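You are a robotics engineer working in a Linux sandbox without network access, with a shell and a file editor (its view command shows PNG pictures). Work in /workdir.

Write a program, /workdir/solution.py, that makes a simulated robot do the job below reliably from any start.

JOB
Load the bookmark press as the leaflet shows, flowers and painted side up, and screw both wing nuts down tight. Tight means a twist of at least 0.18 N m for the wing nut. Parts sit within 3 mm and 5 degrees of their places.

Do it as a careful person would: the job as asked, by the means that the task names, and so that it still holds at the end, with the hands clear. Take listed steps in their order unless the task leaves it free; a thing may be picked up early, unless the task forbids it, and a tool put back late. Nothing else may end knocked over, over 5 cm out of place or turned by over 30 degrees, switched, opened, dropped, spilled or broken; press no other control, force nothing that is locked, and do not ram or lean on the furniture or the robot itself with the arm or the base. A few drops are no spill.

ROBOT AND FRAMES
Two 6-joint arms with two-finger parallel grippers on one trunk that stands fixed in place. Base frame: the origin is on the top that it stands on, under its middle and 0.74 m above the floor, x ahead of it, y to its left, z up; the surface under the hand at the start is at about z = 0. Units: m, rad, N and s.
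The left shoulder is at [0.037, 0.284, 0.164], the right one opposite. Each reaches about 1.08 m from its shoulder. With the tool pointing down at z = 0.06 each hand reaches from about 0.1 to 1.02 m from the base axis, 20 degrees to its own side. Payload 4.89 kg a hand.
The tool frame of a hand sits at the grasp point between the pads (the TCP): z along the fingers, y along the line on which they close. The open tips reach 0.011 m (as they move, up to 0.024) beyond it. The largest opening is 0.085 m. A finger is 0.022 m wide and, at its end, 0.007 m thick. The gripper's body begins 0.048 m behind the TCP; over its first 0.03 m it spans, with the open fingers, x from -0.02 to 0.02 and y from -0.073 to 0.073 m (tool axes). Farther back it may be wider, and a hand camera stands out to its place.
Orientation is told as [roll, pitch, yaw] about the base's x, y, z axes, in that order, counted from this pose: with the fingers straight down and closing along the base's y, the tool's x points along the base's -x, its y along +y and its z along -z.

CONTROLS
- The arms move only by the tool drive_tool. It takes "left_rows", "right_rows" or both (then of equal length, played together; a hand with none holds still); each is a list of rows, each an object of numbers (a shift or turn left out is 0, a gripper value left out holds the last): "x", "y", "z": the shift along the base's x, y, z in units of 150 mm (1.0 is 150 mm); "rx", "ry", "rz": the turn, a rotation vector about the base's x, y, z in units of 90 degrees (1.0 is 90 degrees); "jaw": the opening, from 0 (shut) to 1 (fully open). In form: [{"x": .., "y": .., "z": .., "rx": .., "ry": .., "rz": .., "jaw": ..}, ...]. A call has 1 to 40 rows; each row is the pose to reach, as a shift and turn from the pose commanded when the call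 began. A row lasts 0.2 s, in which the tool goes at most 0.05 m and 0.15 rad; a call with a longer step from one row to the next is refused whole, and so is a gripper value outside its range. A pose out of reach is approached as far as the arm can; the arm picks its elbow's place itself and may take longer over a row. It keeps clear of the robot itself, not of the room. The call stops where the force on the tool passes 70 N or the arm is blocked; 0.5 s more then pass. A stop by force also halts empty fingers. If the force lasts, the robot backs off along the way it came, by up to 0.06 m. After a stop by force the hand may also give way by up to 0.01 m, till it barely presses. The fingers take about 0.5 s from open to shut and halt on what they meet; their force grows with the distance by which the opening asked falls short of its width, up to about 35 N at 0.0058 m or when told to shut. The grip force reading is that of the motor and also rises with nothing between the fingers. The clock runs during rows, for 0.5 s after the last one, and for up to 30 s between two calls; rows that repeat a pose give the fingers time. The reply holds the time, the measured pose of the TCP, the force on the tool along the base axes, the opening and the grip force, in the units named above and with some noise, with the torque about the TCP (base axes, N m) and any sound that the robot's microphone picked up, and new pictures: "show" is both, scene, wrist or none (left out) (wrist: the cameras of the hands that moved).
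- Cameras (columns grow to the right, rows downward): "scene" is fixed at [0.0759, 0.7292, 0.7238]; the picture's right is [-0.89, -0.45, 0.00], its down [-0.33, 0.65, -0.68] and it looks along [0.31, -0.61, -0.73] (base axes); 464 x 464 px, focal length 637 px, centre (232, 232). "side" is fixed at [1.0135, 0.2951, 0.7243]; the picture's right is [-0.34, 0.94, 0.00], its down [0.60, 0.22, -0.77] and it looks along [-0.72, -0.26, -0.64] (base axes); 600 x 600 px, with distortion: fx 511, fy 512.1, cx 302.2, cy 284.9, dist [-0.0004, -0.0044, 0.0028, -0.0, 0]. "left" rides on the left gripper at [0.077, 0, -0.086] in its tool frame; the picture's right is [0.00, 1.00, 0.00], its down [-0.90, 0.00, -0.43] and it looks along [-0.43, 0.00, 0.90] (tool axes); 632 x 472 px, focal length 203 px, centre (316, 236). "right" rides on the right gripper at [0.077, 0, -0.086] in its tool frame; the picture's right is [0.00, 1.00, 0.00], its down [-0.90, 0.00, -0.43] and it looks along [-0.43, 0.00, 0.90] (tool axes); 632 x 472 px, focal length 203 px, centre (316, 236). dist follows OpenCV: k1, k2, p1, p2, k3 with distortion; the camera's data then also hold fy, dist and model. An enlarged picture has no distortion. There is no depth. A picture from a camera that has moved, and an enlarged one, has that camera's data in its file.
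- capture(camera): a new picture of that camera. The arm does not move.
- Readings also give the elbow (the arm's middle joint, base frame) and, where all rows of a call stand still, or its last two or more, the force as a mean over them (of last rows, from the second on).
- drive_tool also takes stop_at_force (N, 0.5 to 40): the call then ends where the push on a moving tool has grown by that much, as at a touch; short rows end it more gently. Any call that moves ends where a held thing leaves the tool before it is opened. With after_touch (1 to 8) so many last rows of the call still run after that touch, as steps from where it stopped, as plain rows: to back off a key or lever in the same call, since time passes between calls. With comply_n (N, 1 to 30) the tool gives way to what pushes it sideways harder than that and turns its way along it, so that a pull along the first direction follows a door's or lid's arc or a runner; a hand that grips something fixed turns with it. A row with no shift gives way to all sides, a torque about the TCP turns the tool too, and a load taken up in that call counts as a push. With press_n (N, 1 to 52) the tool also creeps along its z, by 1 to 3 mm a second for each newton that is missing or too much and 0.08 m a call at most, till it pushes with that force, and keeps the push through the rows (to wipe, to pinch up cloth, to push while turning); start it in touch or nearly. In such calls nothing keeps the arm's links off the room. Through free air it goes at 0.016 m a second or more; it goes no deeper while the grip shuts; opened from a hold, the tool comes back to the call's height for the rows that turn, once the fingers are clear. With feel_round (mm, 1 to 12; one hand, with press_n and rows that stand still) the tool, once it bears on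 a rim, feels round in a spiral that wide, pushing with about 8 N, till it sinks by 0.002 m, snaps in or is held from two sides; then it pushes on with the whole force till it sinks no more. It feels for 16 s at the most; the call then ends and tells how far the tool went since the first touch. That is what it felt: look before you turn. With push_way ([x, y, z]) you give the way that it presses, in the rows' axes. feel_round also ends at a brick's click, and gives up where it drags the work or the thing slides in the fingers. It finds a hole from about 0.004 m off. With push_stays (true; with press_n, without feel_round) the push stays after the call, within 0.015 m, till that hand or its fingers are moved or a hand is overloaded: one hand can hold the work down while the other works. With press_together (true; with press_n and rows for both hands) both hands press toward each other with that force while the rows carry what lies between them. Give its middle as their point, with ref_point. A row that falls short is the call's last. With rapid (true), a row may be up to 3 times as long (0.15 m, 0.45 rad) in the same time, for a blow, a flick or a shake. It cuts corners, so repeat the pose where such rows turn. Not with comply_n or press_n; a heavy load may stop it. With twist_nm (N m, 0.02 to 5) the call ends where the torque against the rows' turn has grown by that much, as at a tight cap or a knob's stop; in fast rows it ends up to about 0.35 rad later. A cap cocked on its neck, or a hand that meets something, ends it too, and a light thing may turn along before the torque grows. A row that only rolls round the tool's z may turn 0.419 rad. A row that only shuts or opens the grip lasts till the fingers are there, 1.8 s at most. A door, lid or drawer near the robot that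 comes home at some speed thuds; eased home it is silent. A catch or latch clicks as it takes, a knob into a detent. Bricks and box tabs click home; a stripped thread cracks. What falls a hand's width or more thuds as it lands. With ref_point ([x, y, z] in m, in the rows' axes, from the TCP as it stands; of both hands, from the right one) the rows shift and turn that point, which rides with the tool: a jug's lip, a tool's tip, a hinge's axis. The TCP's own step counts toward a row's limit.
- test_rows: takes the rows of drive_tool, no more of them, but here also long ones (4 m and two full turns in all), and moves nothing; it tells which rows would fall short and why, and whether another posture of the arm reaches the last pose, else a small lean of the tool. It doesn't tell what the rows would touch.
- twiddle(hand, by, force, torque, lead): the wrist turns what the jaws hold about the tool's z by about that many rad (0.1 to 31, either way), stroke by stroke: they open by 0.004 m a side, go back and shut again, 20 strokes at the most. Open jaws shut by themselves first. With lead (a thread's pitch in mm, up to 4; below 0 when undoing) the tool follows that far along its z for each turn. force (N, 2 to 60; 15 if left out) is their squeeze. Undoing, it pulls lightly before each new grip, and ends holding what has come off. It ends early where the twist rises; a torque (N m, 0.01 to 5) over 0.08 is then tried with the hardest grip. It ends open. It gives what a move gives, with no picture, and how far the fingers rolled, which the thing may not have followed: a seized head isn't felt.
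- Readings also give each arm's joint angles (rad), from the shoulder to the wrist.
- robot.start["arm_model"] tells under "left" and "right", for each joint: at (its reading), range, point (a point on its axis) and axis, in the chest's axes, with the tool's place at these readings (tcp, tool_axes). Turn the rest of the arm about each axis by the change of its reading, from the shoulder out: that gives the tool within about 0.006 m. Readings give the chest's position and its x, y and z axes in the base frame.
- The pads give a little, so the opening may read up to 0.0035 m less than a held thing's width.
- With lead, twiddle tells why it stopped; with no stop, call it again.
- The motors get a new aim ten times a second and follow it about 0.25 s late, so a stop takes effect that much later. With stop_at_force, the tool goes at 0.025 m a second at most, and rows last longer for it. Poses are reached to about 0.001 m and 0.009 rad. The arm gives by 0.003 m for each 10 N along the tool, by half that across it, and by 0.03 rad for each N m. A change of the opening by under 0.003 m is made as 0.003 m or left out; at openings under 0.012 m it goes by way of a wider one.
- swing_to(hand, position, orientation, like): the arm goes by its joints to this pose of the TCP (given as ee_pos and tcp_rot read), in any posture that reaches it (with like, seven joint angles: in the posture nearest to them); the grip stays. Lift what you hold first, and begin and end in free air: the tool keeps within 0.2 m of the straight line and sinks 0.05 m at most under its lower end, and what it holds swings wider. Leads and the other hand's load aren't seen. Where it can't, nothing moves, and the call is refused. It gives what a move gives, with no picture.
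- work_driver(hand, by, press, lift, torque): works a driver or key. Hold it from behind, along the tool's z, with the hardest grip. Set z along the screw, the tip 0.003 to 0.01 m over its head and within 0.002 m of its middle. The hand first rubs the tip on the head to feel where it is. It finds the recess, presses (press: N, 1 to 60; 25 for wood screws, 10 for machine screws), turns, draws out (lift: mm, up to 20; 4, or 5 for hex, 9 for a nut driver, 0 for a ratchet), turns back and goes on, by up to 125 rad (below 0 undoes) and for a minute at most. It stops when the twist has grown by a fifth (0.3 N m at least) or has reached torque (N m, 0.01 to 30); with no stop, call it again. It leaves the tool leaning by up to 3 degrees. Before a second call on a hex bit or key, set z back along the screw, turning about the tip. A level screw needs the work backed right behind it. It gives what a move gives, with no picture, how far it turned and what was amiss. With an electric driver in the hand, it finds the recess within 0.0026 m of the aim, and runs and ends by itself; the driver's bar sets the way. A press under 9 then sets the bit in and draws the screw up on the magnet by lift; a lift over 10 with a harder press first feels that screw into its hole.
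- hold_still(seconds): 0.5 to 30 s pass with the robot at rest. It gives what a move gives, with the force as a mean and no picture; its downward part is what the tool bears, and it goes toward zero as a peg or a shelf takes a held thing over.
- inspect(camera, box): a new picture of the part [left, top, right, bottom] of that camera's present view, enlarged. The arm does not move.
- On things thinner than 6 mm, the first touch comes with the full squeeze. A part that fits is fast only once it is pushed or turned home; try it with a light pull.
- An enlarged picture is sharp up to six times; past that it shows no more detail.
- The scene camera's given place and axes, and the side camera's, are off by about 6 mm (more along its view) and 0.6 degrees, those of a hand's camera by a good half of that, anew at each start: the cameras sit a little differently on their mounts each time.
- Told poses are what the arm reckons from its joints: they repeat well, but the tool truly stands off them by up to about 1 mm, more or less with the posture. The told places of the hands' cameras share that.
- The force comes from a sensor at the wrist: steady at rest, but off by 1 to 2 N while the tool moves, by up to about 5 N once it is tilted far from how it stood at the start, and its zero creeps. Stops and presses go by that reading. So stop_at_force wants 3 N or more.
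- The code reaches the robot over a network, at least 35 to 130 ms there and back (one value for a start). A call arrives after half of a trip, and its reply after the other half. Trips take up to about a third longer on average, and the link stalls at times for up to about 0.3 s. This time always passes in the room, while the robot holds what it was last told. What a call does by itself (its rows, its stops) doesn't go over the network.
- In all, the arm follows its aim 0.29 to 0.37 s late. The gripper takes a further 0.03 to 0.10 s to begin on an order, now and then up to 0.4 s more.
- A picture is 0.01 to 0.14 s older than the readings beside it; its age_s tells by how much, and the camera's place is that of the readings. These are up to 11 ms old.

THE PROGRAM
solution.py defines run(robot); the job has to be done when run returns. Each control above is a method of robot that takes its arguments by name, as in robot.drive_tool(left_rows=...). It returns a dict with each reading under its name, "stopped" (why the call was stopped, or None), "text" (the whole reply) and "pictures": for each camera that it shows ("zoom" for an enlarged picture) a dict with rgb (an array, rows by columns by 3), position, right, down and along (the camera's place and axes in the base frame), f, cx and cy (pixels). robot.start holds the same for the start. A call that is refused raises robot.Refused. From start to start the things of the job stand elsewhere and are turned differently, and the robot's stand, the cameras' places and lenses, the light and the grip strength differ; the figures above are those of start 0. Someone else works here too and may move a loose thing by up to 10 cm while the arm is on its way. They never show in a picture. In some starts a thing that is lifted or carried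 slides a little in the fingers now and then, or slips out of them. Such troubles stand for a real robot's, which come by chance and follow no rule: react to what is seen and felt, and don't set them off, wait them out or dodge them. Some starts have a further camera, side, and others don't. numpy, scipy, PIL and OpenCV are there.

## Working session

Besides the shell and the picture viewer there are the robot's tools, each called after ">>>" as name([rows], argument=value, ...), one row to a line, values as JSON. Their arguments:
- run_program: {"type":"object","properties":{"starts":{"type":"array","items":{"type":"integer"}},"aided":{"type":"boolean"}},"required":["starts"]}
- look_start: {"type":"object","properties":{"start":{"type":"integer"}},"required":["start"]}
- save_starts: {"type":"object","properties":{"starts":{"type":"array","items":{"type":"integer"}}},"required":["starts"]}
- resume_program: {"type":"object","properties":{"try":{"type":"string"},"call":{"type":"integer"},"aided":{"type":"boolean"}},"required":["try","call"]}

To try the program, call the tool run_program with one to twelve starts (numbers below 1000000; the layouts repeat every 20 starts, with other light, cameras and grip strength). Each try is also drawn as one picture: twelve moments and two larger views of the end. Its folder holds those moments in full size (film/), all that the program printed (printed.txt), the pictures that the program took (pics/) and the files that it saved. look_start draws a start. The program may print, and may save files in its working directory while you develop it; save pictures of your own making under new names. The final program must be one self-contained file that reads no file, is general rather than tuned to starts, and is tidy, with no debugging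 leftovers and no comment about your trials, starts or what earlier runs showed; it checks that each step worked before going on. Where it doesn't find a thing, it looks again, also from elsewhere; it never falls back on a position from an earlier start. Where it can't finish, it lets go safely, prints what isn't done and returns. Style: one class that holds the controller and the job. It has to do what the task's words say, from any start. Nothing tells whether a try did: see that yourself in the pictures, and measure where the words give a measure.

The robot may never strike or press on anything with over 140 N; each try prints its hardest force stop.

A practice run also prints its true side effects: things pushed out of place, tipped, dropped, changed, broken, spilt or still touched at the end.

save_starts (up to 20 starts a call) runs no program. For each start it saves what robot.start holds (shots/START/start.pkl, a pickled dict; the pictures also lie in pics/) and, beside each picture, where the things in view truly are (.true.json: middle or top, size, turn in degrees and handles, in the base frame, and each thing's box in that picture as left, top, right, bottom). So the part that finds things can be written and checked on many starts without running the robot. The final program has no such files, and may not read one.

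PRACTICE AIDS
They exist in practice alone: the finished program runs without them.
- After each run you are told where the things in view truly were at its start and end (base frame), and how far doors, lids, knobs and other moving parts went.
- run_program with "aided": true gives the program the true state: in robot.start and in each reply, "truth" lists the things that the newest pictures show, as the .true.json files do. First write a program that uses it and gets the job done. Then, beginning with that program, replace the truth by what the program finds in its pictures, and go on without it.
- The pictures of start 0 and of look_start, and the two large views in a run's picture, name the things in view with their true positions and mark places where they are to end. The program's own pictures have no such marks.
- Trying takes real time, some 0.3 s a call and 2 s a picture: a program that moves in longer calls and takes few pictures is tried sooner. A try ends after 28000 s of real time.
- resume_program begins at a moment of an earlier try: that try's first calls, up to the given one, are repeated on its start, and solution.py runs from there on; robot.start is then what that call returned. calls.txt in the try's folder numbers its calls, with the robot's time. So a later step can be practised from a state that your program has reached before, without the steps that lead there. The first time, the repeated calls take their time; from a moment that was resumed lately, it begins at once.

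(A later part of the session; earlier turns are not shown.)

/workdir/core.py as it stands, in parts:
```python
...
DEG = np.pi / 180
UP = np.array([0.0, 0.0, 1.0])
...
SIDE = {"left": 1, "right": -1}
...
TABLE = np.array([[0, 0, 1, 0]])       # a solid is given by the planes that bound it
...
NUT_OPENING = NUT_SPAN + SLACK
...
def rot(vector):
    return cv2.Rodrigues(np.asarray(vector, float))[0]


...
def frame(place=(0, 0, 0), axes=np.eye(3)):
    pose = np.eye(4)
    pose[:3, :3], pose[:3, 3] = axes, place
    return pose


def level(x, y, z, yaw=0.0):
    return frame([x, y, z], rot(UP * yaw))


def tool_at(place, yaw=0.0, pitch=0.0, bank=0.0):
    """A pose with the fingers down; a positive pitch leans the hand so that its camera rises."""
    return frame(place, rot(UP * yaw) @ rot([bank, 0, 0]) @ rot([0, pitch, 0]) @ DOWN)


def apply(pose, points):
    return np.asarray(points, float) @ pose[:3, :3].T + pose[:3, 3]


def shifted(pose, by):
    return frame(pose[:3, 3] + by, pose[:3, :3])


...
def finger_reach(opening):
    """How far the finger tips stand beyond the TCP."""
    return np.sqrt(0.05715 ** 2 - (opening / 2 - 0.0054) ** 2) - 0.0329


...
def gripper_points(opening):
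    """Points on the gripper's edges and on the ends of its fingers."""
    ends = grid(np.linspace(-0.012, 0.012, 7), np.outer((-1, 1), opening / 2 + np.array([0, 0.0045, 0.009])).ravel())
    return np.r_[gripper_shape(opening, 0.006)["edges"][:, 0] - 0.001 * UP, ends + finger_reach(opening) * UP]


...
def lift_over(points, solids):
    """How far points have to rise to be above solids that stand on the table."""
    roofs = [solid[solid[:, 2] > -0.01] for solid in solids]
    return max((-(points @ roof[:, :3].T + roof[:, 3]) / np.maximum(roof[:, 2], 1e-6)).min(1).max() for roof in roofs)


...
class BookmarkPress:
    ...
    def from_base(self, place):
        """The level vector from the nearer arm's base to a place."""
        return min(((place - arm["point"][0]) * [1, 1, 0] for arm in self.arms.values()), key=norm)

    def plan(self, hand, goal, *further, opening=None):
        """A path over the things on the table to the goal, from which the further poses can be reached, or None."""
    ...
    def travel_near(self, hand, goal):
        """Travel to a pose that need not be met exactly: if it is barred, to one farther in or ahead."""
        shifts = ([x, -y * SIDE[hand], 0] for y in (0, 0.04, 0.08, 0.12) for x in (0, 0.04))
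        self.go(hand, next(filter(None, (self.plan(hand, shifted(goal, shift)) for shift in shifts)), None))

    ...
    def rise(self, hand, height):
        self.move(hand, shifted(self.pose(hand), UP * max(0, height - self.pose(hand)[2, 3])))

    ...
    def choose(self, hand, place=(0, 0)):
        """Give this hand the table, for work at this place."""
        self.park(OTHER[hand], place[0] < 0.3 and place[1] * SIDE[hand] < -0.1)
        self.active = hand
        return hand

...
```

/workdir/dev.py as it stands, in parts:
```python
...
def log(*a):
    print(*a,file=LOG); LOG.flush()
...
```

>>> run_program(starts=[863,873,876,871,861], aided=true)

```text
start 863: the program ran to its end; ended at 1279 s after 908 calls; force stops 0; side effects: none; picture: runs/079_start863/film.png
truly, at the start (base frame, m): bookmark press base middle [0.352, 0.046, 0.031], turned 134.0 degrees; corrugated card middle [0.337, 0.251, 0.021], turned 0.0 degrees; pansy blotter middle [0.379, -0.305, 0.022], turned 15.0 degrees; corrugated card middle [0.357, -0.224, 0.021], turned 15.0 degrees; daisy blotter middle [0.336, 0.419, 0.022], turned 0.0 degrees; corrugated card middle [0.336, 0.335, 0.021], turned 0.0 degrees; painted press board middle [0.335, -0.143, 0.025], turned 15.0 degrees; wing nut middle [0.171, 0.272, 0.016], turned -18.0 degrees; wing nut middle [0.162, -0.167, 0.016], turned -58.0 degrees; bookmark press leaflet middle [0.61, 0.073, 0.133], turned -89.0 degrees; card rest board middle [0.303, 0.335, 0.01], turned -90.0 degrees; pencil sharpener crank middle [0.937, -0.21, 0.119], turned to -0.0 degrees (shut 0.0, open 360.0); blotter rest board middle [0.325, -0.233, 0.01], turned -75.0 degrees; brush washer cord middle [0.863, 0.195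, 0.009]
truly, at the end (base frame, m): bookmark press base middle [0.353, 0.048, 0.031], turned 134.0 degrees; corrugated card middle [0.353, 0.047, 0.031], turned -46.0 degrees; pansy blotter middle [0.352, 0.048, 0.026], turned -46.0 degrees; corrugated card middle [0.353, 0.048, 0.022], turned -46.0 degrees; daisy blotter middle [0.353, 0.048, 0.035], turned -46.0 degrees; corrugated card middle [0.353, 0.048, 0.04], turned -46.0 degrees; painted press board middle [0.352, 0.048, 0.048], turned -46.0 degrees; wing nut middle [0.298, 0.104, 0.063], turned -46.0 degrees; wing nut middle [0.407, -0.008, 0.063], turned 137.0 degrees
truly, parts that move: pencil sharpener crank turns from 0 (shut) to 360 (open) degrees: -0 at the start, -0 to -0 on the way, -0 at the end
The press is loaded and both wing nuts are tight.
520 see_held_nut: the wing nut is not seen in the

start 873: the program ran to its end; ended at 1220 s after 875 calls; force stops 0; side effects: none; picture: runs/079_start873/film.png
truly, at the start (base frame, m): bookmark press base middle [0.332, 0.079, 0.031], turned -82.0 degrees; corrugated card middle [0.376, 0.26, 0.021], turned -1.0 degrees; pansy blotter middle [0.363, -0.317, 0.022], turned 20.0 degrees; corrugated card middle [0.334, -0.238, 0.021], turned 20.0 degrees; daisy blotter middle [0.378, 0.428, 0.022], turned -1.0 degrees; corrugated card middle [0.377, 0.344, 0.021], turned -1.0 degrees; painted press board middle [0.306, -0.159, 0.025], turned 20.0 degrees; wing nut middle [0.172, 0.196, 0.007], turned 88.0 degrees; wing nut middle [0.239, -0.349, 0.016], turned 21.0 degrees; bookmark press leaflet middle [0.611, 0.044, 0.133], turned -90.0 degrees; blotter rest board middle [0.303, -0.249, 0.01], turned -70.0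 degrees; brush washer plug middle [0.824, 0.2, 0.06], turned 90.0 degrees; bud vase middle [0.85, 0.0, 0.067], turned 0.0 degrees; card rest board middle [0.344, 0.344, 0.01], turned -91.0 degrees; brush washer cord middle [0.863, 0.195, 0.009]
truly, at the end (base frame, m): bookmark press base middle [0.333, 0.078, 0.031], turned -84.0 degrees; corrugated card middle [0.332, 0.079, 0.04], turned -84.0 degrees; pansy blotter middle [0.332, 0.078, 0.026], turned -84.0 degrees; corrugated card middle [0.332, 0.078, 0.022], turned -84.0 degrees; daisy blotter middle [0.332, 0.078, 0.035], turned -84.0 degrees; corrugated card middle [0.332, 0.078, 0.031], turned -84.0 degrees; painted press board middle [0.332, 0.078, 0.048], turned -84.0 degrees; wing nut middle [0.324, 0.155, 0.063], turned -44.0 degrees; wing nut middle [0.341, 0.0, 0.063], turned -43.0 degrees; card rest board middle [0.344, 0.344, 0.01], turned -91.0 degrees
The press is loaded and both wing nuts are tight.
467 take_nut: the wing nut is no longer where it w

start 876: the program ran to its end; ended at 1177 s after 966 calls; force stops 0; side effects: none; picture: runs/079_start876/film.png
truly, at the start (base frame, m): bookmark press base middle [0.294, 0.111, 0.031], turned 143.0 degrees; corrugated card middle [0.305, 0.299, 0.021], turned -4.0 degrees; pansy blotter middle [0.324, -0.263, 0.022], turned 14.0 degrees; corrugated card middle [0.305, -0.181, 0.021], turned 14.0 degrees; daisy blotter middle [0.318, 0.467, 0.022], turned -4.0 degrees; corrugated card middle [0.311, 0.383, 0.021], turned -4.0 degrees; painted press board middle [0.285, -0.1, 0.025], turned 14.0 degrees; wing nut middle [0.168, 0.342, 0.016], turned -74.0 degrees; wing nut middle [0.111, -0.112, 0.016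], turned -52.0 degrees; bookmark press leaflet middle [0.567, 0.098, 0.133], turned -91.0 degrees; brush washer plug middle [0.774, 0.25, 0.06], turned 90.0 degrees; paint palette middle [0.85, 0.48, 0.006], turned 12.0 degrees; pencil sharpener crank middle [0.887, -0.16, 0.119], turned to -0.0 degrees (shut 0.0, open 360.0); brush washer cord middle [0.813, 0.245, 0.009]; blotter rest board middle [0.272, -0.189, 0.01], turned -76.0 degrees; bud vase middle [0.8, 0.05, 0.067], turned 0.0 degrees
truly, at the end (base frame, m): bookmark press base middle [0.294, 0.111, 0.031], turned 141.0 degrees; corrugated card middle [0.294, 0.111, 0.04], turned -38.0 degrees; pansy blotter middle [0.294, 0.112, 0.026], turned -38.0 degrees; corrugated card middle [0.294, 0.112, 0.022], turned -38.0 degrees; daisy blotter middle [0.294, 0.111, 0.035], turned -39.0 degrees; corrugated card middle [0.294, 0.111, 0.031], turned -38.0 degrees; painted press board middle [0.294, 0.112, 0.048], turned -38.0 degrees; wing nut middle [0.233, 0.16, 0.063], turned -48.0 degrees; wing nut middle [0.355, 0.063, 0.063], turned 137.0 degrees
truly, parts that move: pencil sharpener crank turns from 0 (shut) to 360 (open) degrees: -0 at the start, -0 to -0 on the way, -0 at the end
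The press is loaded and both wing nuts are tight.
501 set_down: row 28 (left hand): SLIP; the comman

start 871: the program ran to its end; ended at 1145 s after 855 calls; force stops 0; side effects: none; picture: runs/079_start871/film.png
truly, at the start (base frame, m): bookmark press base middle [0.329, -0.005, 0.031], turned -142.0 degrees; corrugated card middle [0.328, 0.192, 0.021], turned -2.0 degrees; pansy blotter middle [0.376, -0.353, 0.022], turned 11.0 degrees; corrugated card middle [0.36, -0.27, 0.021], turned 11.0 degrees; daisy blotter middle [0.335, 0.36, 0.022], turned -2.0 degrees; corrugated card middle [0.332, 0.276, 0.021], turned -2.0 degrees; painted press board middle [0.345, -0.188, 0.025], turned 11.0 degrees; wing nut middle [0.461, 0.115, 0.007], turned -151.0 degrees; wing nut middle [0.231, -0.36, 0.016], turned 126.0 degrees; bookmark press leaflet middle [0.607, 0.0, 0.133], turned -90.0 degrees; blotter rest board middle [0.328, -0.276, 0.01], turned -79.0 degrees; card rest board middle [0.299, 0.278, 0.01], turned -92.0 degrees; brush washer plug middle [0.824, 0.15, 0.06], turned 90.0 degrees
truly, at the end (base frame, m): bookmark press base middle [0.327, -0.004, 0.031], turned -145.0 degrees; corrugated card middle [0.327, -0.004, 0.031], turned 35.0 degrees; pansy blotter middle [0.326, -0.004, 0.026], turned 35.0 degrees; corrugated card middle [0.326, -0.003, 0.022], turned 35.0 degrees; daisy blotter middle [0.327, -0.004, 0.035], turned 35.0 degrees; corrugated card middle [0.327, -0.003, 0.04], turned 35.0 degrees; painted press board middle [0.327, -0.003, 0.048], turned 35.0 degrees; wing nut middle [0.391, 0.041, 0.063], turned -56.0 degrees; wing nut middle [0.263, -0.048, 0.063], turned -47.0 degrees
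The press is loaded and both wing nuts are tight.
499 take_nut: the wing nut is no longer where it w

start 861: the program ran to its end; ended at 1128 s after 835 calls; force stops 0; side effects: none; picture: runs/079_start861/film.png
truly, at the start (base frame, m): bookmark press base middle [0.302, 0.061, 0.031], turned -112.0 degrees; corrugated card middle [0.313, 0.275, 0.021], turned 0.0 degrees; pansy blotter middle [0.334, -0.338, 0.022], turned 4.0 degrees; corrugated card middle [0.329, -0.254, 0.021], turned 4.0 degrees; daisy blotter middle [0.314, 0.443, 0.022], turned 0.0 degrees; corrugated card middle [0.314, 0.359, 0.021], turned 0.0 degrees; painted press board middle [0.324, -0.17, 0.025], turned 4.0 degrees; wing nut middle [0.102, 0.225, 0.007], turned -131.0 degrees; wing nut middle [0.37, -0.081, 0.007], turned 98.0 degrees; bookmark press leaflet middle [0.563, 0.036, 0.133], turned -88.0 degrees; brush washer plug middle [0.774, 0.2, 0.06], turned 90.0 degrees; blotter rest board middle [0.296, -0.256, 0.01], turned -86.0 degrees; brush washer cord middle [0.813, 0.195, 0.009]; pencil sharpener crank middle [0.887, -0.21, 0.119], turned to -0.0 degrees (shut 0.0, open 360.0); bud vase middle [0.8, 0.0, 0.067], turned 0.0 degrees; brush washer bowl middle [0.91, 0.202, 0.083], turned 90.0 degrees
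truly, at the end (base frame, m): bookmark press base middle [0.304, 0.062, 0.031], turned -115.0 degrees; corrugated card middle [0.304, 0.062, 0.04], turned 65.0 degrees; pansy blotter middle [0.304, 0.063, 0.026], turned 65.0 degrees; corrugated card middle [0.304, 0.063, 0.022], turned 65.0 degrees; daisy blotter middle [0.304, 0.062, 0.035], turned 65.0 degrees; corrugated card middle [0.304, 0.063, 0.031], turned 65.0 degrees; painted press board middle [0.303, 0.063, 0.048], turned 65.0 degrees; wing nut middle [0.337, 0.133, 0.063], turned -49.0 degrees; wing nut middle [0.271, -0.008, 0.063], turned -49.0 degrees
truly, parts that move: pencil sharpener crank turns from 0 (shut) to 360 (open) degrees: -0 at the start, -0 to -0 on the way, -0 at the end; brush washer scrub mat turns from 0 (shut) to 360 (open) degrees: -0 at the start, -0 to -0 on the way, -0 at the end
The press is loaded and both wing nuts are tight.
```

```bash
cd /workdir; cat > nl2.sh <<'EOF'
R=$1; shift
for s in "$@"; do echo "== $s"; grep -E "level_nut|take_nut \[|pinches|HOLD 0.0[0-3]|!!!|start_thread" runs/${R}_start$s/log.txt | grep -v "HOLD 0.05" | awk '/level_nut/{f=1} f' | cut -c1-130 | sed 's/^ *//' | awk '/[0-9] level_nut/{l=$0; next} /-> level_nut +False/{next} /-> level_nut/{print l " PRESSED"; next} /^pinches/{p=" n" $2 " roll " $NF; next} /take_nut \[/{if(t)print t p; t=$0; p=""; next} /^HOLD/{print t p " " $2; t=""; next} {if(t)print t p; t=""; print}' | head -70; done
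EOF
bash nl2.sh 079 863 873 876 871 861
```

```text
== 863
460.3 level_nut [173.2 271.1 15.9 h-18.4 t89.2] PRESSED
496.5 take_nut [167.8 267.2 13.1 h-22.6 t137.2] n0 roll 25 0.0156
!!! 520.3 see_held_nut the wing nut is not seen in the hand
539.1 level_nut [333.9 413.2 16.0 h-52.5 t88.7] PRESSED
568.0 take_nut [330.0 413.0 14.5 h-52.2 t117.5] n16 roll 1 0.0324
610.1 take_nut [331.7 421.5 14.5 h0.2 t117.7] n16 roll -1 0.0324
653.6 take_nut [336.5 421.8 18.0 h89.8 t1.0] n36 roll 1 0.0319
672.6 start_thread left [-0.1 -0.1 21.6 h90.1 t179.2]
895.8 level_nut [163.4 -168.4 15.9 h-57.8 t89.3] PRESSED
928.3 take_nut [155.4 -170.0 9.1 h117.5 t179.2] n0 roll -1 0.0132
969.4 level_nut [378.5 -307.2 15.8 h-154.3 t91.0] PRESSED
993.2 take_nut [379.2 -303.8 14.6 h-154.4 t118.0] n16 roll -1 0.0324
1034.8 take_nut [381.6 -310.6 18.0 h92.1 t0.5] n36 roll 0 0.0319
1055.1 start_thread right [-0.1 0.2 22.6 h-89.9 t179.3]
== 873
455.1 take_nut [171.6 196.7 6.8 h89.0 t90.5] n36 roll -1
!!! 467.4 take_nut the wing nut is no longer where it was
541.3 take_nut [144.7 249.2 5.5 h39.3 t117.4] n16 roll -1 0.0324
583.2 take_nut [374.3 428.3 18.0 h89.4 t0.8] n36 roll 0 0.0321
602.5 start_thread left [0.0 0.3 21.9 h90.0 t178.8]
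831.5 level_nut [237.2 -349.7 15.8 h20.6 t90.7] PRESSED
868.0 take_nut [240.6 -351.9 14.5 h21.2 t117.2] n16 roll -1 0.0324
916.0 take_nut [369.5 428.7 14.5 h-1.5 t117.4] n16 roll 1 0.0324
958.7 take_nut [374.2 428.3 18.0 h90.9 t1.0] n36 roll 0 0.0321
977.2 start_thread left [-0.4 0.2 22.6 h90.6 t179.5]
== 876
453.8 take_nut [167.1 343.3 15.9 h-74.5 t89.5] n20 roll 18 0.0264
!!! 501.1 set_down stopped in row 28 (left hand): the held thing left the tool; the commanded pose is now the measured one
567.5 take_nut [302.2 420.4 14.6 h37.8 t117.8] n16 roll 2 0.0323
611.1 take_nut [314.1 467.0 18.2 h89.3 t2.8] n36 roll -3 0.032
629.4 start_thread left [0.1 0.1 21.7 h90.0 t179.7]
855.1 level_nut [112.5 -113.6 15.9 h-51.4 t89.4] PRESSED
889.6 take_nut [93.2 -123.0 6.8 h121.2 t90.5] n17 roll 0 0.0317
936.0 take_nut [317.6 -261.6 18.0 h89.6 t1.2] n36 roll 0 0.032
954.0 start_thread right [-0.5 0.0 23.5 h90.2 t178.6]
== 871
447.7 take_nut [460.9 116.3 6.8 h-151.3 t90.4] n32 roll 0 0.032
490.8 take_nut [324.9 361.5 18.0 h88.9 t0.5] n36 roll 0
!!! 499.1 take_nut the wing nut is no longer where it was
565.7 take_nut [350.1 284.9 18.0 h86.4 t1.1] n36 roll 0 0.032
584.0 start_thread left [-0.4 0.1 22.8 h90.3 t178.8]
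807.7 level_nut [231.6 -361.0 15.8 h126.2 t90.5] PRESSED
843.6 take_nut [233.6 -357.5 14.4 h125.0 t118.6] n16 roll 0 0.0324
886.6 take_nut [371.6 -353.3 18.0 h89.6 t0.9] n36 roll 0 0.032
905.1 start_thread right [0.1 -0.2 22.7 h90.1 t178.6]
== 861
469.8 take_nut [103.6 225.0 6.8 h-131.5 t90.4] n36 roll -2 0.0321
521.2 take_nut [308.1 445.1 14.5 h179.7 t117.3] n16 roll 0 0.0323
567.7 take_nut [313.0 443.7 18.1 h90.3 t1.4] n36 roll 1 0.0321
586.9 start_thread left [0.3 -0.3 21.4 h90.0 t179.6]
826.6 take_nut [369.8 -80.9 7.0 h98.5 t88.9] n32 roll 0 0.0321
876.5 take_nut [325.2 -337.5 18.0 h89.4 t1.0] n36 roll 1 0.0321
895.0 start_thread right [-0.6 -0.1 22.5 h90.1 t178.7]
```

```bash
cd /workdir; cp core.py v/core_079.py; sed -i 's/^SCENARIO=.*/SCENARIO=flip/' dev.py; cat core.py dev.py > solution.py
```

```text
(no output)
```

>>> run_program(starts=[868,862], aided=true)

```text
start 868: the program ran to its end; ended at 957 s after 613 calls; force stops 0; side effects: none; picture: runs/080_start868/film.png
truly, at the start (base frame, m): bookmark press base middle [0.261, -0.128, 0.031], turned -155.0 degrees; corrugated card middle [0.332, 0.104, 0.021], turned 6.0 degrees; pansy blotter middle [0.317, -0.481, 0.022], turned -6.0 degrees; corrugated card middle [0.325, -0.397, 0.021], turned -6.0 degrees; daisy blotter middle [0.316, 0.271, 0.022], turned 6.0 degrees; corrugated card middle [0.324, 0.187, 0.021], turned 6.0 degrees; painted press board middle [0.333, -0.313, 0.025], turned -6.0 degrees; wing nut middle [0.361, 0.004, 0.007], turned -10.0 degrees; wing nut middle [0.196, -0.42, 0.016], turned -82.0 degrees; bookmark press leaflet middle [0.568, -0.1, 0.133], turned -91.0 degrees; card rest board middle [0.291, 0.184, 0.01], turned -84.0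 degrees; blotter rest board middle [0.292, -0.394, 0.01], turned -96.0 degrees; bud vase middle [0.8, -0.15, 0.067], turned 0.0 degrees; brush washer cord middle [0.813, 0.045, 0.009]; pencil sharpener crank middle [0.887, -0.36, 0.119], turned to -0.0 degrees (shut 0.0, open 360.0)
truly, at the end (base frame, m): bookmark press base middle [0.264, -0.132, 0.031], turned -158.0 degrees; corrugated card middle [0.265, -0.132, 0.031], turned 21.0 degrees; pansy blotter middle [0.264, -0.132, 0.026], turned 22.0 degrees; corrugated card middle [0.265, -0.131, 0.022], turned 21.0 degrees; daisy blotter middle [0.264, -0.132, 0.035], turned 22.0 degrees; corrugated card middle [0.264, -0.132, 0.04], turned 22.0 degrees; painted press board middle [0.264, -0.132, 0.048], turned 21.0 degrees; wing nut middle [0.361, 0.004, 0.007], turned -10.0 degrees; wing nut middle [0.196, -0.418, 0.016], turned -82.0 degrees; bookmark press leaflet middle [0.568, -0.1, 0.133], turned -91.0 degrees; blotter rest board middle [0.292, -0.394, 0.01], turned -96.0 degrees; card rest board middle [0.291, 0.184, 0.01], turned -84.0 degrees
truly, parts that move: pencil sharpener crank turns from 0 (shut) to 360 (open) degrees: -0 at the start, -0 to -0 on the way, -0 at the end
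516 lay: the pansy blotter has to be taken anew, f; 700 lay: the daisy blotter has to be taken anew, f; 886 lay: the painted board has to be taken anew, f

start 862: the program ran to its end; ended at 990 s after 609 calls; force stops 0; side effects: none; picture: runs/080_start862/film.png
truly, at the start (base frame, m): bookmark press base middle [0.371, 0.034, 0.031], turned 104.0 degrees; corrugated card middle [0.349, 0.265, 0.021], turned -1.0 degrees; pansy blotter middle [0.388, -0.319, 0.022], turned 0.0 degrees; corrugated card middle [0.388, -0.235, 0.021], turned 0.0 degrees; daisy blotter middle [0.353, 0.433, 0.022], turned -1.0 degrees; corrugated card middle [0.351, 0.349, 0.021], turned -1.0 degrees; painted press board middle [0.388, -0.151, 0.025], turned 0.0 degrees; wing nut middle [0.396, 0.192, 0.007], turned -10.0 degrees; wing nut middle [0.193, -0.153, 0.007], turned -105.0 degrees; bookmark press leaflet middle [0.608, 0.044, 0.133], turned -90.0 degrees; blotter rest board middle [0.355, -0.235, 0.01], turned -90.0 degrees; bud vase middle [0.85, 0.0, 0.067], turned 0.0 degrees; card rest board middle [0.318, 0.35, 0.01], turned -91.0 degrees; pencil sharpener crank middle [0.937, -0.21, 0.119], turned to -0.0 degrees (shut 0.0, open 360.0); brush washer bowl middle [0.96, 0.202, 0.083], turned 90.0 degrees
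truly, at the end (base frame, m): bookmark press base middle [0.371, 0.034, 0.031], turned 104.0 degrees; corrugated card middle [0.371, 0.034, 0.04], turned -75.0 degrees; pansy blotter middle [0.372, 0.035, 0.026], turned -76.0 degrees; corrugated card middle [0.371, 0.035, 0.022], turned -76.0 degrees; daisy blotter middle [0.371, 0.034, 0.035], turned 104.0 degrees; corrugated card middle [0.371, 0.035, 0.031], turned -76.0 degrees; painted press board middle [0.371, 0.034, 0.048], turned -75.0 degrees; wing nut middle [0.396, 0.192, 0.007], turned -10.0 degrees; wing nut middle [0.193, -0.153, 0.007], turned -105.0 degrees; bookmark press leaflet middle [0.608, 0.044, 0.133], turned -90.0 degrees; blotter rest board middle [0.355, -0.235, 0.01], turned -90.0 degrees; card rest board middle [0.318, 0.35, 0.01], turned -91.0 degrees
truly, parts that move: pencil sharpener crank turns from 0 (shut) to 360 (open) degrees: -0 at the start, -0 to -0 on the way, -0 at the end
488 lay: the pansy blotter has to be taken anew, f; 730 lay: the daisy blotter has to be taken anew, f; 918 lay: the painted board has to be taken anew, f
```

```bash
cd /workdir; grep -c "hand_over" runs/080_start*/log.txt; grep -h '!!!' runs/080_start*/log.txt | cut -c1-120 | head -30; sed -i 's/^SCENARIO=.*/SCENARIO=tumble/' dev.py; cat core.py dev.py > solution.py
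```

```text
runs/080_start862/log.txt:6
runs/080_start868/log.txt:6
 !!! 487.8 lay the pansy blotter has to be taken anew, face up
 !!! 729.7 lay the daisy blotter has to be taken anew, face up
 !!! 917.7 lay the painted board has to be taken anew, face up
 !!! 515.6 lay the pansy blotter has to be taken anew, face up
 !!! 699.6 lay the daisy blotter has to be taken anew, face up
 !!! 886.3 lay the painted board has to be taken anew, face up
```

>>> run_program(starts=[808,813,815,866,869,877], aided=true)

```text
start 808: the program ran to its end; ended at 1927 s after 1427 calls; force stops 0; side effects: none; picture: runs/081_start808/film.png
truly, at the start (base frame, m): bookmark press base middle [0.261, -0.128, 0.031], turned -155.0 degrees; corrugated card middle [0.332, 0.104, 0.021], turned 6.0 degrees; pansy blotter middle [0.317, -0.481, 0.022], turned -6.0 degrees; corrugated card middle [0.325, -0.397, 0.021], turned -6.0 degrees; daisy blotter middle [0.316, 0.271, 0.022], turned 6.0 degrees; corrugated card middle [0.324, 0.187, 0.021], turned 6.0 degrees; painted press board middle [0.333, -0.313, 0.025], turned -6.0 degrees; wing nut middle [0.361, 0.004, 0.007], turned -10.0 degrees; wing nut middle [0.196, -0.42, 0.016], turned -82.0 degrees; bookmark press leaflet middle [0.568, -0.1, 0.133], turned -91.0 degrees; card rest board middle [0.291, 0.184, 0.01], turned -84.0 degrees; blotter rest board middle [0.292, -0.394, 0.01], turned -96.0 degrees
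truly, at the end (base frame, m): bookmark press base middle [0.261, -0.128, 0.031], turned -155.0 degrees; corrugated card middle [0.26, -0.127, 0.031], turned 25.0 degrees; pansy blotter middle [0.26, -0.127, 0.026], turned 25.0 degrees; corrugated card middle [0.26, -0.128, 0.022], turned 25.0 degrees; daisy blotter middle [0.26, -0.127, 0.035], turned 25.0 degrees; corrugated card middle [0.261, -0.127, 0.04], turned 25.0 degrees; painted press board middle [0.26, -0.127, 0.048], turned 25.0 degrees; wing nut middle [0.19, -0.16, 0.068], turned -100.0 degrees; wing nut middle [0.332, -0.095, 0.068], turned 5.0 degrees; bookmark press leaflet middle [0.568, -0.1, 0.133], turned -91.0 degrees; blotter rest board middle [0.292, -0.394, 0.01], turned -96.0 degrees; card rest board middle [0.291, 0.18, 0.01], turned -84.0 degrees
[(9, 4), (5, 4)]
182 slip_on: row 6 (right hand): SLIP; the command; 700 set_down: row 22 (left hand): SLIP; the comman; 725 take_nut: the wing nut is no longer where it w; 846 take_nut: the left hand does not hold its part; 1082 set_down: row 30 (left hand): SLIP; the comma; 1163 see_held_nut: the wing nut is not seen in the; 1851 see_held_nut:

start 813: the program ran to its end; ended at 2458 s after 1704 calls; force stops 0; side effects: none; picture: runs/081_start813/film.png
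truly, at the start (base frame, m): bookmark press base middle [0.332, 0.079, 0.031], turned -82.0 degrees; corrugated card middle [0.376, 0.26, 0.021], turned -1.0 degrees; pansy blotter middle [0.363, -0.317, 0.022], turned 20.0 degrees; corrugated card middle [0.334, -0.238, 0.021], turned 20.0 degrees; daisy blotter middle [0.378, 0.428, 0.022], turned -1.0 degrees; corrugated card middle [0.377, 0.344, 0.021], turned -1.0 degrees; painted press board middle [0.306, -0.159, 0.025], turned 20.0 degrees; wing nut middle [0.172, 0.196, 0.007], turned 88.0 degrees; wing nut middle [0.239, -0.349, 0.016], turned 21.0 degrees; bookmark press leaflet middle [0.611, 0.044, 0.133], turned -90.0 degrees; pencil sharpener crank middle [0.937, -0.21, 0.119], turned to -0.0 degrees (shut 0.0, open 360.0); card rest board middle [0.344, 0.344, 0.01], turned -91.0 degrees; brush washer plug middle [0.824, 0.2, 0.06], turned 90.0 degrees; brush washer cord middle [0.863, 0.195, 0.009]; paint tube middle [0.94, -0.07, 0.064], turned 80.0 degrees; bud vase middle [0.85, 0.0, 0.067], turned 0.0 degrees
truly, at the end (base frame, m): bookmark press base middle [0.332, 0.079, 0.031], turned -82.0 degrees; corrugated card middle [0.331, 0.08, 0.031], turned -82.0 degrees; pansy blotter middle [0.332, 0.08, 0.026], turned -82.0 degrees; corrugated card middle [0.332, 0.08, 0.022], turned -82.0 degrees; daisy blotter middle [0.331, 0.079, 0.035], turned -82.0 degrees; corrugated card middle [0.331, 0.079, 0.04], turned -82.0 degrees; painted press board middle [0.332, 0.079, 0.048], turned -82.0 degrees; wing nut middle [0.343, 0.002, 0.068], turned -175.0 degrees; wing nut middle [0.321, 0.156, 0.068], turned 5.0 degrees; bookmark press leaflet middle [0.611, 0.044, 0.133], turned -90.0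 degrees; blotter rest board middle [0.303, -0.249, 0.01], turned -70.0 degrees; card rest board middle [0.344, 0.345, 0.01], turned -90.0 degrees
truly, parts that move: pencil sharpener crank turns from 0 (shut) to 360 (open) degrees: -0 at the start, -0 to -0 on the way, -0 at the end
[(5, 4), (5, 4)]
1038 see_held_nut: the wing nut is not seen in the; 1687 take_nut: the wing nut is no longer where it

start 815: the program ran to its end; ended at 5040 s after 6316 calls; force stops 0; side effects: none; picture: runs/081_start815/film.png
truly, at the start (base frame, m): bookmark press base middle [0.273, 0.019, 0.031], turned 37.0 degrees; corrugated card middle [0.371, 0.247, 0.021], turned 2.0 degrees; pansy blotter middle [0.368, -0.319, 0.022], turned 4.0 degrees; corrugated card middle [0.362, -0.235, 0.021], turned 4.0 degrees; daisy blotter middle [0.365, 0.415, 0.022], turned 2.0 degrees; corrugated card middle [0.368, 0.331, 0.021], turned 2.0 degrees; painted press board middle [0.357, -0.152, 0.025], turned 4.0 degrees; wing nut middle [0.423, 0.473, 0.007], turned -22.0 degrees; wing nut middle [0.213, -0.34, 0.016], turned -10.0 degrees; bookmark press leaflet middle [0.597, 0.019, 0.133], turned -91.0 degrees; brush washer plug middle [0.824, 0.2, 0.06], turned 90.0 degrees; blotter rest board middle [0.329, -0.238, 0.01], turned -86.0 degrees; card rest board middle [0.335, 0.33, 0.01], turned -88.0 degrees; bud vase middle [0.85, 0.0, 0.067], turned 0.0 degrees
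truly, at the end (base frame, m): bookmark press base middle [0.273, 0.019, 0.031], turned 37.0 degrees; corrugated card middle [0.273, 0.02, 0.031], turned 37.0 degrees; pansy blotter middle [0.272, 0.02, 0.026], turned 37.0 degrees; corrugated card middle [0.272, 0.02, 0.022], turned 37.0 degrees; daisy blotter middle [0.272, 0.02, 0.035], turned 37.0 degrees; corrugated card middle [0.273, 0.019, 0.04], turned 37.0 degrees; painted press board middle [0.272, 0.02, 0.048], turned 38.0 degrees; wing nut middle [0.157, 0.42, 0.007], turned 120.0 degrees; wing nut middle [0.335, 0.067, 0.068], turned 5.0 degrees
[(8, 4), 'FAILED the wing nut is out of reach']
401 slip_on: row 15 (left hand): SLIP; the command; 445 take_sheet: the fingers found no room beside t; 495 take_sheet: the fingers found no room beside t; 541 lay: the card has to be taken anew, squarely a; 598 take_sheet: row 4 (left hand): SLIP; the comma; 721 slip_on: row 9 (right hand): SLIP; the command; 882 set_down: the

start 866: the program ran to its end; ended at 2842 s after 2082 calls; force stops 0; side effects: none; picture: runs/081_start866/film.png
truly, at the start (base frame, m): bookmark press base middle [0.324, -0.051, 0.031], turned 126.0 degrees; corrugated card middle [0.313, 0.173, 0.021], turned 1.0 degrees; pansy blotter middle [0.338, -0.419, 0.022], turned 0.0 degrees; corrugated card middle [0.338, -0.335, 0.021], turned 0.0 degrees; daisy blotter middle [0.311, 0.341, 0.022], turned 1.0 degrees; corrugated card middle [0.312, 0.257, 0.021], turned 1.0 degrees; painted press board middle [0.338, -0.251, 0.025], turned 0.0 degrees; wing nut middle [0.182, 0.004, 0.007], turned -53.0 degrees; wing nut middle [0.142, -0.227, 0.007], turned -46.0 degrees; bookmark press leaflet middle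 [0.569, -0.049, 0.133], turned -91.0 degrees; brush washer plug middle [0.774, 0.1, 0.06], turned 90.0 degrees; bud vase middle [0.8, -0.1, 0.067], turned 0.0 degrees; brush washer cord middle [0.813, 0.095, 0.009]; paint tube middle [0.89, -0.11, 0.064], turned 90.0 degrees; blotter rest board middle [0.305, -0.335, 0.01], turned -90.0 degrees; brush washer bowl middle [0.91, 0.102, 0.083], turned 90.0 degrees
truly, at the end (base frame, m): bookmark press base middle [0.324, -0.05, 0.031], turned 126.0 degrees; corrugated card middle [0.324, -0.05, 0.031], turned -54.0 degrees; pansy blotter middle [0.324, -0.049, 0.026], turned -54.0 degrees; corrugated card middle [0.324, -0.049, 0.022], turned -54.0 degrees; daisy blotter middle [0.324, -0.05, 0.035], turned -54.0 degrees; corrugated card middle [0.325, -0.051, 0.04], turned -54.0 degrees; painted press board middle [0.324, -0.05, 0.048], turned -54.0 degrees; wing nut middle [0.37, -0.113, 0.068], turned 5.0 degrees; wing nut middle [0.278, 0.013, 0.068], turned 6.0 degrees; bookmark press leaflet middle [0.547, -0.127, 0.133], turned -78.0 degrees; blotter rest board middle [0.31, -0.334, 0.01], turned -90.0 degrees; lid rest board middle [0.505, 0.05, -0.164], turned -90.0 degrees; clear case lid middle [0.505, 0.078, -0.148], turned 0.0 degrees; card rest board middle [0.29, 0.246, 0.01], turned 90.0 degrees
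truly, parts that move: pencil sharpener crank turns from 0 (shut) to 360 (open) degrees: -0 at the start, -0 to -0 on the way, -0 at the end
[(7, 4), (13, 4)]
703 take_nut: the left hand does not hold its part; 807 take_nut: row 4 (left hand): SLIP; the command; 943 fasten: row 6 (left hand): SLIP; the commanded; 979 set_down: row 6 (left hand): SLIP; the command; 1554 take_nut: row 4 (right hand): SLIP; the comma; 1936 set_down: row 10 (left hand): SLIP; the comma; 2097 set_down: row

start 869: the program ran to its end; ended at 2396 s after 1732 calls; force stops 0; side effects: none; picture: runs/081_start869/film.png
truly, at the start (base frame, m): bookmark press base middle [0.27, -0.071, 0.031], turned -2.0 degrees; corrugated card middle [0.33, 0.154, 0.021], turned 2.0 degrees; pansy blotter middle [0.338, -0.419, 0.022], turned 0.0 degrees; corrugated card middle [0.338, -0.335, 0.021], turned 0.0 degrees; daisy blotter middle [0.325, 0.322, 0.022], turned 2.0 degrees; corrugated card middle [0.327, 0.238, 0.021], turned 2.0 degrees; painted press board middle [0.338, -0.251, 0.025], turned 0.0 degrees; wing nut middle [0.115, 0.159, 0.007], turned 87.0 degrees; wing nut middle [0.386, -0.481, 0.007], turned -144.0 degrees; bookmark press leaflet middle [0.557, -0.05, 0.133], turned -90.0 degrees; blotter rest board middle [0.305, -0.335, 0.01], turned -90.0 degrees; card rest board middle [0.294, 0.237, 0.01], turned -88.0 degrees
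truly, at the end (base frame, m): bookmark press base middle [0.269, -0.071, 0.031], turned -2.0 degrees; corrugated card middle [0.269, -0.07, 0.031], turned -2.0 degrees; pansy blotter middle [0.269, -0.071, 0.026], turned -2.0 degrees; corrugated card middle [0.269, -0.071, 0.022], turned -2.0 degrees; daisy blotter middle [0.269, -0.07, 0.035], turned -2.0 degrees; corrugated card middle [0.269, -0.071, 0.04], turned -2.0 degrees; painted press board middle [0.269, -0.071, 0.048], turned -2.0 degrees; wing nut middle [0.347, -0.073, 0.068], turned 4.0 degrees; wing nut middle [0.191, -0.068, 0.068], turned -176.0 degrees; bookmark press leaflet middle [0.557, -0.05, 0.133], turned -90.0 degrees; blotter rest board middle [0.306, -0.327, 0.01], turned -88.0 degrees; card rest board middle [0.294, 0.237, 0.01], turned -88.0 degrees; lid rest board middle [0.505, 0.05, -0.164], turned -90.0 degrees
truly, parts that move: mailer right inner wall turns from 90 (shut) to 0 (open) degrees: 0 at the start, 0 to 0 on the way, 0 at the end; pencil sharpener shavings tray slides from 0 (shut) to 55 (open) mm: 0 at the start, 0 to 0 on the way, 0 at the end
[(13, 4), (7, 4)]
473 take_nut: row 4 (right hand): SLIP; the comman; 504 take_nut: row 3 (right hand): SLIP; the comman; 537 take_nut: row 4 (right hand): SLIP; the comman; 630 set_down: row 18 (left hand): SLIP; the comman; 785 take_nut: the wing nut is no longer where it w; 1036 see_held_nut: the wing nut is not seen in the; 1040 set_down: row

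start 877: the program ran to its end; ended at 1951 s after 1306 calls; force stops 0; side effects: none; picture: runs/081_start877/film.png
truly, at the start (base frame, m): bookmark press base middle [0.355, 0.067, 0.031], turned -75.0 degrees; corrugated card middle [0.349, 0.272, 0.021], turned 3.0 degrees; pansy blotter middle [0.323, -0.308, 0.022], turned -4.0 degrees; corrugated card middle [0.329, -0.224, 0.021], turned -4.0 degrees; daisy blotter middle [0.34, 0.44, 0.022], turned 3.0 degrees; corrugated card middle [0.345, 0.356, 0.021], turned 3.0 degrees; painted press board middle [0.335, -0.14, 0.025], turned -4.0 degrees; wing nut middle [0.246, 0.078, 0.007], turned 12.0 degrees; wing nut middle [0.164, -0.041, 0.007], turned 6.0 degrees; bookmark press leaflet middle [0.609, 0.025, 0.133], turned -91.0 degrees; paint palette middle [0.9, 0.43, 0.006], turned 12.0 degrees; brush washer bowl middle [0.96, 0.202, 0.083], turned 90.0 degrees; blotter rest board middle [0.296, -0.222, 0.01], turned -94.0 degrees; brush washer scrub mat middle [0.96, 0.2, 0.057], turned to -0.0 degrees (shut 0.0, open 360.0); paint mixer cup middle [0.95, 0.65, 0.093], slid to -0.0 (shut 0.0, open 0.004); brush washer middle [0.979, 0.2, 0.026], turned 90.0 degrees
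truly, at the end (base frame, m): bookmark press base middle [0.354, 0.067, 0.031], turned -75.0 degrees; corrugated card middle [0.353, 0.066, 0.04], turned -75.0 degrees; pansy blotter middle [0.353, 0.067, 0.026], turned -75.0 degrees; corrugated card middle [0.354, 0.066, 0.022], turned -76.0 degrees; daisy blotter middle [0.354, 0.067, 0.035], turned -75.0 degrees; corrugated card middle [0.354, 0.067, 0.031], turned -75.0 degrees; painted press board middle [0.353, 0.066, 0.048], turned -75.0 degrees; wing nut middle [0.374, -0.009, 0.068], turned -175.0 degrees; wing nut middle [0.334, 0.142, 0.068], turned 4.0 degrees; card rest board middle [0.312, 0.354, 0.01], turned -86.0 degrees; bookmark press leaflet middle [0.609, 0.025, 0.133], turned -91.0 degrees; blotter rest board middle [0.296, -0.222, 0.01], turned -94.0 degrees; lid rest board middle [0.555, 0.15, -0.164], turned -90.0 degrees
truly, parts that move: brush washer scrub mat turns from 0 (shut) to 360 (open) degrees: -0 at the start, -0 to -0 on the way, -0 at the end; paint mixer cup slides from 0 (shut) to 4 (open) mm: -0 at the start, -0 to -0 on the way, -0 at the end
[(6, 4), (6, 4)]
672 take_nut: the wing nut is no longer where it w; 886 see_held_nut: the wing nut is not seen in the ; 1504 take_nut: the right hand does not hold its pa; 1678 see_held_nut: the wing nut is not seen in the
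```

```bash
cd /workdir; grep -E "level_nut|take_nut \[|HOLD 0.0[0-3]|!!!|DROP|TRUTH wing" runs/081_start815/log.txt | grep -v "HOLD 0.05" | cut -c1-130 | sed 's/^ *//' | awk '/[0-9] level_nut/{l=$0; next} /-> level_nut +False/{next} /-> level_nut/{print l " PRESSED"; next} {print}' | awk '{n++; a[n]=$0} END{for(i=1;i<=n;i++) if (a[i] ~ /out of reach/ && !f) f=i; for(i=(f-30>0?f-30:1);i<=f+12;i++) print a[i]}'; grep -E "leaflet" runs/081_start866/log.txt | tail -2 | cut -c1-300
```

```text
TRUTH wing nut (0.423, 0.473, 0.007) -22.0 90
TRUTH wing nut (0.213, -0.34, 0.016) -10.0 90
TRUTH wing nut (0.211, -0.339, 0.016) -10.0 90
!!! 401.4 slip_on stopped in row 15 (left hand): the held thing left the tool; the commanded pose is now the measured one
!!! 444.6 take_sheet the fingers found no room beside the card
!!! 494.9 take_sheet the fingers found no room beside the card
!!! 540.8 lay the card has to be taken anew, squarely and in its middle
!!! 598.5 take_sheet stopped in row 4 (left hand): the held thing left the tool; the commanded pose is now the measured one
!!! 720.6 slip_on stopped in row 9 (right hand): the held thing left the tool; the commanded pose is now the measured one
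850.3 take_nut [210.6 -339.1 15.9 h-10.4 t89.6]
HOLD 0.0316 35.7 4.4
!!! 881.5 set_down the left hand does not hold its part
TRUTH wing nut (0.387, 0.416, 0.018) 0.0 0
962.5 take_nut [423.1 473.3 7.0 h-21.9 t88.2]
HOLD 0.0316 36.1 4.5
TRUTH wing nut (0.358, 0.412, 0.018) -91.0 0
1069.4 take_nut [358.1 412.1 18.0 h89.3 t0.6]
HOLD 0.032 36.2 4.3
DROP 1106.5
!!! 1106.5 fasten DROP
TRUTH wing nut (0.187, 0.399, 0.008) 31.0 82
1119.1 take_nut [187.5 398.7 7.8 h29.2 t85.2]
HOLD 0.0082 17.7 5.4
!!! 1154.0 take_nut the right hand does not hold its part
TRUTH wing nut (0.157, 0.42, 0.007) 120.0 90
1244.8 take_nut [156.8 419.9 6.9 h-59.4 t89.1]
!!! 1244.8 take_nut the wing nut is out of reach
1288.9 take_nut [157.8 419.9 6.9 h-59.7 t89.1]
!!! 1288.9 take_nut the wing nut is out of reach
1452.5 take_nut [387.6 416.0 18.0 h0.7 t0.8]
HOLD 0.032 36.4 4.3
DROP 1490.5
!!! 1490.5 fasten DROP
TRUTH wing nut (0.323, 0.231, 0.023) 152.0 139
1503.6 take_nut [323.4 231.1 22.9 h154.1 t136.7]
HOLD 0.0303 36.0 4.2
TRUTH wing nut (0.355, 0.413, 0.016) -169.0 90
1542.7 level_nut [355.9 412.6 15.8 h-168.7 t89.9] PRESSED
TRUTH wing nut (0.353, 0.415, 0.015) -168.0 118
mount {'left': [74.6, 1.9, -87.5], 'right': [77.9, -0.6, -84.8]} boards ['[279.0 257.0 -0.0 h0.7 t0.0]', '[309.8 -333.5 -0.0 h0.3 t0.0]'] leaflet [470.0 -46.0 0.0 h0.0 t0.0] cpu 299.60088580999997
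```

```bash
cd /workdir; cat >> dev.py <<'EOF'
def reach(d):
    for hand in SIDE: d.rise(hand,0.34)
    d.press=level(0.3,0,0); d.middle=0.0; out=[]
    for hand in ('left','right'):
        d.choose(hand,(0.157,0.42)); d.travel_near(hand,tool_at([0.35,0.3,0.17]))
        for place in ((0.157,0.42),(0.14,0.42),(0.14,0.36),(0.15,0.47),(0.1,0.32)):
            p=np.array([*place,0.007]); outward=d.from_base(p); s=''
            for lean in (16,32,45,58):
                n=0
                for yaw in range(0,360,45):
                    axes=frame(axes=rot(np.cross(UP,outward)/norm(outward)*lean*DEG))@tool_at([0,0,0],yaw*DEG+np.arctan2(outward[1],outward[0]))
                    tool=shifted(axes,p-apply(axes,[0,0,finger_reach(NUT_OPENING)-0.007]))
                    lift=lift_over(apply(tool,gripper_points(NUT_OPENING)),[TABLE])
                    if lift>0.008: continue
                    tool=shifted(tool,UP*max(lift,-0.004))
                    if d.plan(hand,shifted(tool,0.04*UP),tool,opening=NUT_OPENING): n+=1
                s+=str(n)
            out.append(s)
    print(out)
SCENARIO=reach
EOF
python3 - <<'EOF'
s=open('/workdir/dev.py').read()
i=s.index('def reach(d):'); tail=s[i:]; s=s[:i]
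j=s.index('SCENARIO=tumble')
s=s[:j]+tail+s[j+len('SCENARIO=tumble\n'):]
open('/workdir/dev.py','w').write(s)
EOF
grep -n '^SCENARIO' dev.py; cat core.py dev.py > solution.py
```

```text
348:SCENARIO=reach
```

>>> run_program(starts=[815], aided=true)

```text
start 815: the program ran to its end; ended at 40 s after 129 calls; force stops 0; side effects: none; picture: runs/082_start815/film.png
truly, at the start (base frame, m): bookmark press base middle [0.273, 0.019, 0.031], turned 37.0 degrees; corrugated card middle [0.371, 0.247, 0.021], turned 2.0 degrees; pansy blotter middle [0.368, -0.319, 0.022], turned 4.0 degrees; corrugated card middle [0.362, -0.235, 0.021], turned 4.0 degrees; daisy blotter middle [0.365, 0.415, 0.022], turned 2.0 degrees; corrugated card middle [0.368, 0.331, 0.021], turned 2.0 degrees; painted press board middle [0.357, -0.152, 0.025], turned 4.0 degrees; wing nut middle [0.423, 0.473, 0.007], turned -22.0 degrees; wing nut middle [0.213, -0.34, 0.016], turned -10.0 degrees; bookmark press leaflet middle [0.597, 0.019, 0.133], turned -91.0 degrees; brush washer plug middle [0.824, 0.2, 0.06], turned 90.0 degrees; blotter rest board middle [0.329, -0.238, 0.01], turned -86.0 degrees; card rest board middle [0.335, 0.33, 0.01], turned -88.0 degrees; bud vase middle [0.85, 0.0, 0.067], turned 0.0 degrees
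truly, at the end (base frame, m): bookmark press base middle [0.273, 0.019, 0.031], turned 37.0 degrees; corrugated card middle [0.371, 0.247, 0.021], turned 2.0 degrees; pansy blotter middle [0.368, -0.319, 0.022], turned 4.0 degrees; corrugated card middle [0.362, -0.235, 0.021], turned 4.0 degrees; daisy blotter middle [0.365, 0.415, 0.022], turned 2.0 degrees; corrugated card middle [0.368, 0.331, 0.021], turned 2.0 degrees; painted press board middle [0.357, -0.152, 0.025], turned 4.0 degrees; wing nut middle [0.423, 0.473, 0.007], turned -22.0 degrees; wing nut middle [0.213, -0.34, 0.016], turned -10.0 degrees; card rest board middle [0.335, 0.33, 0.01], turned -88.0 degrees; bookmark press leaflet middle [0.597, 0.019, 0.133], turned -91.0 degrees; lid rest board middle [0.555, 0.15, -0.164], turned -90.0 degrees
['0001', '0000', '0000', '0000', '0001', '0000', '0000', '0001', '0000', '0110']
```

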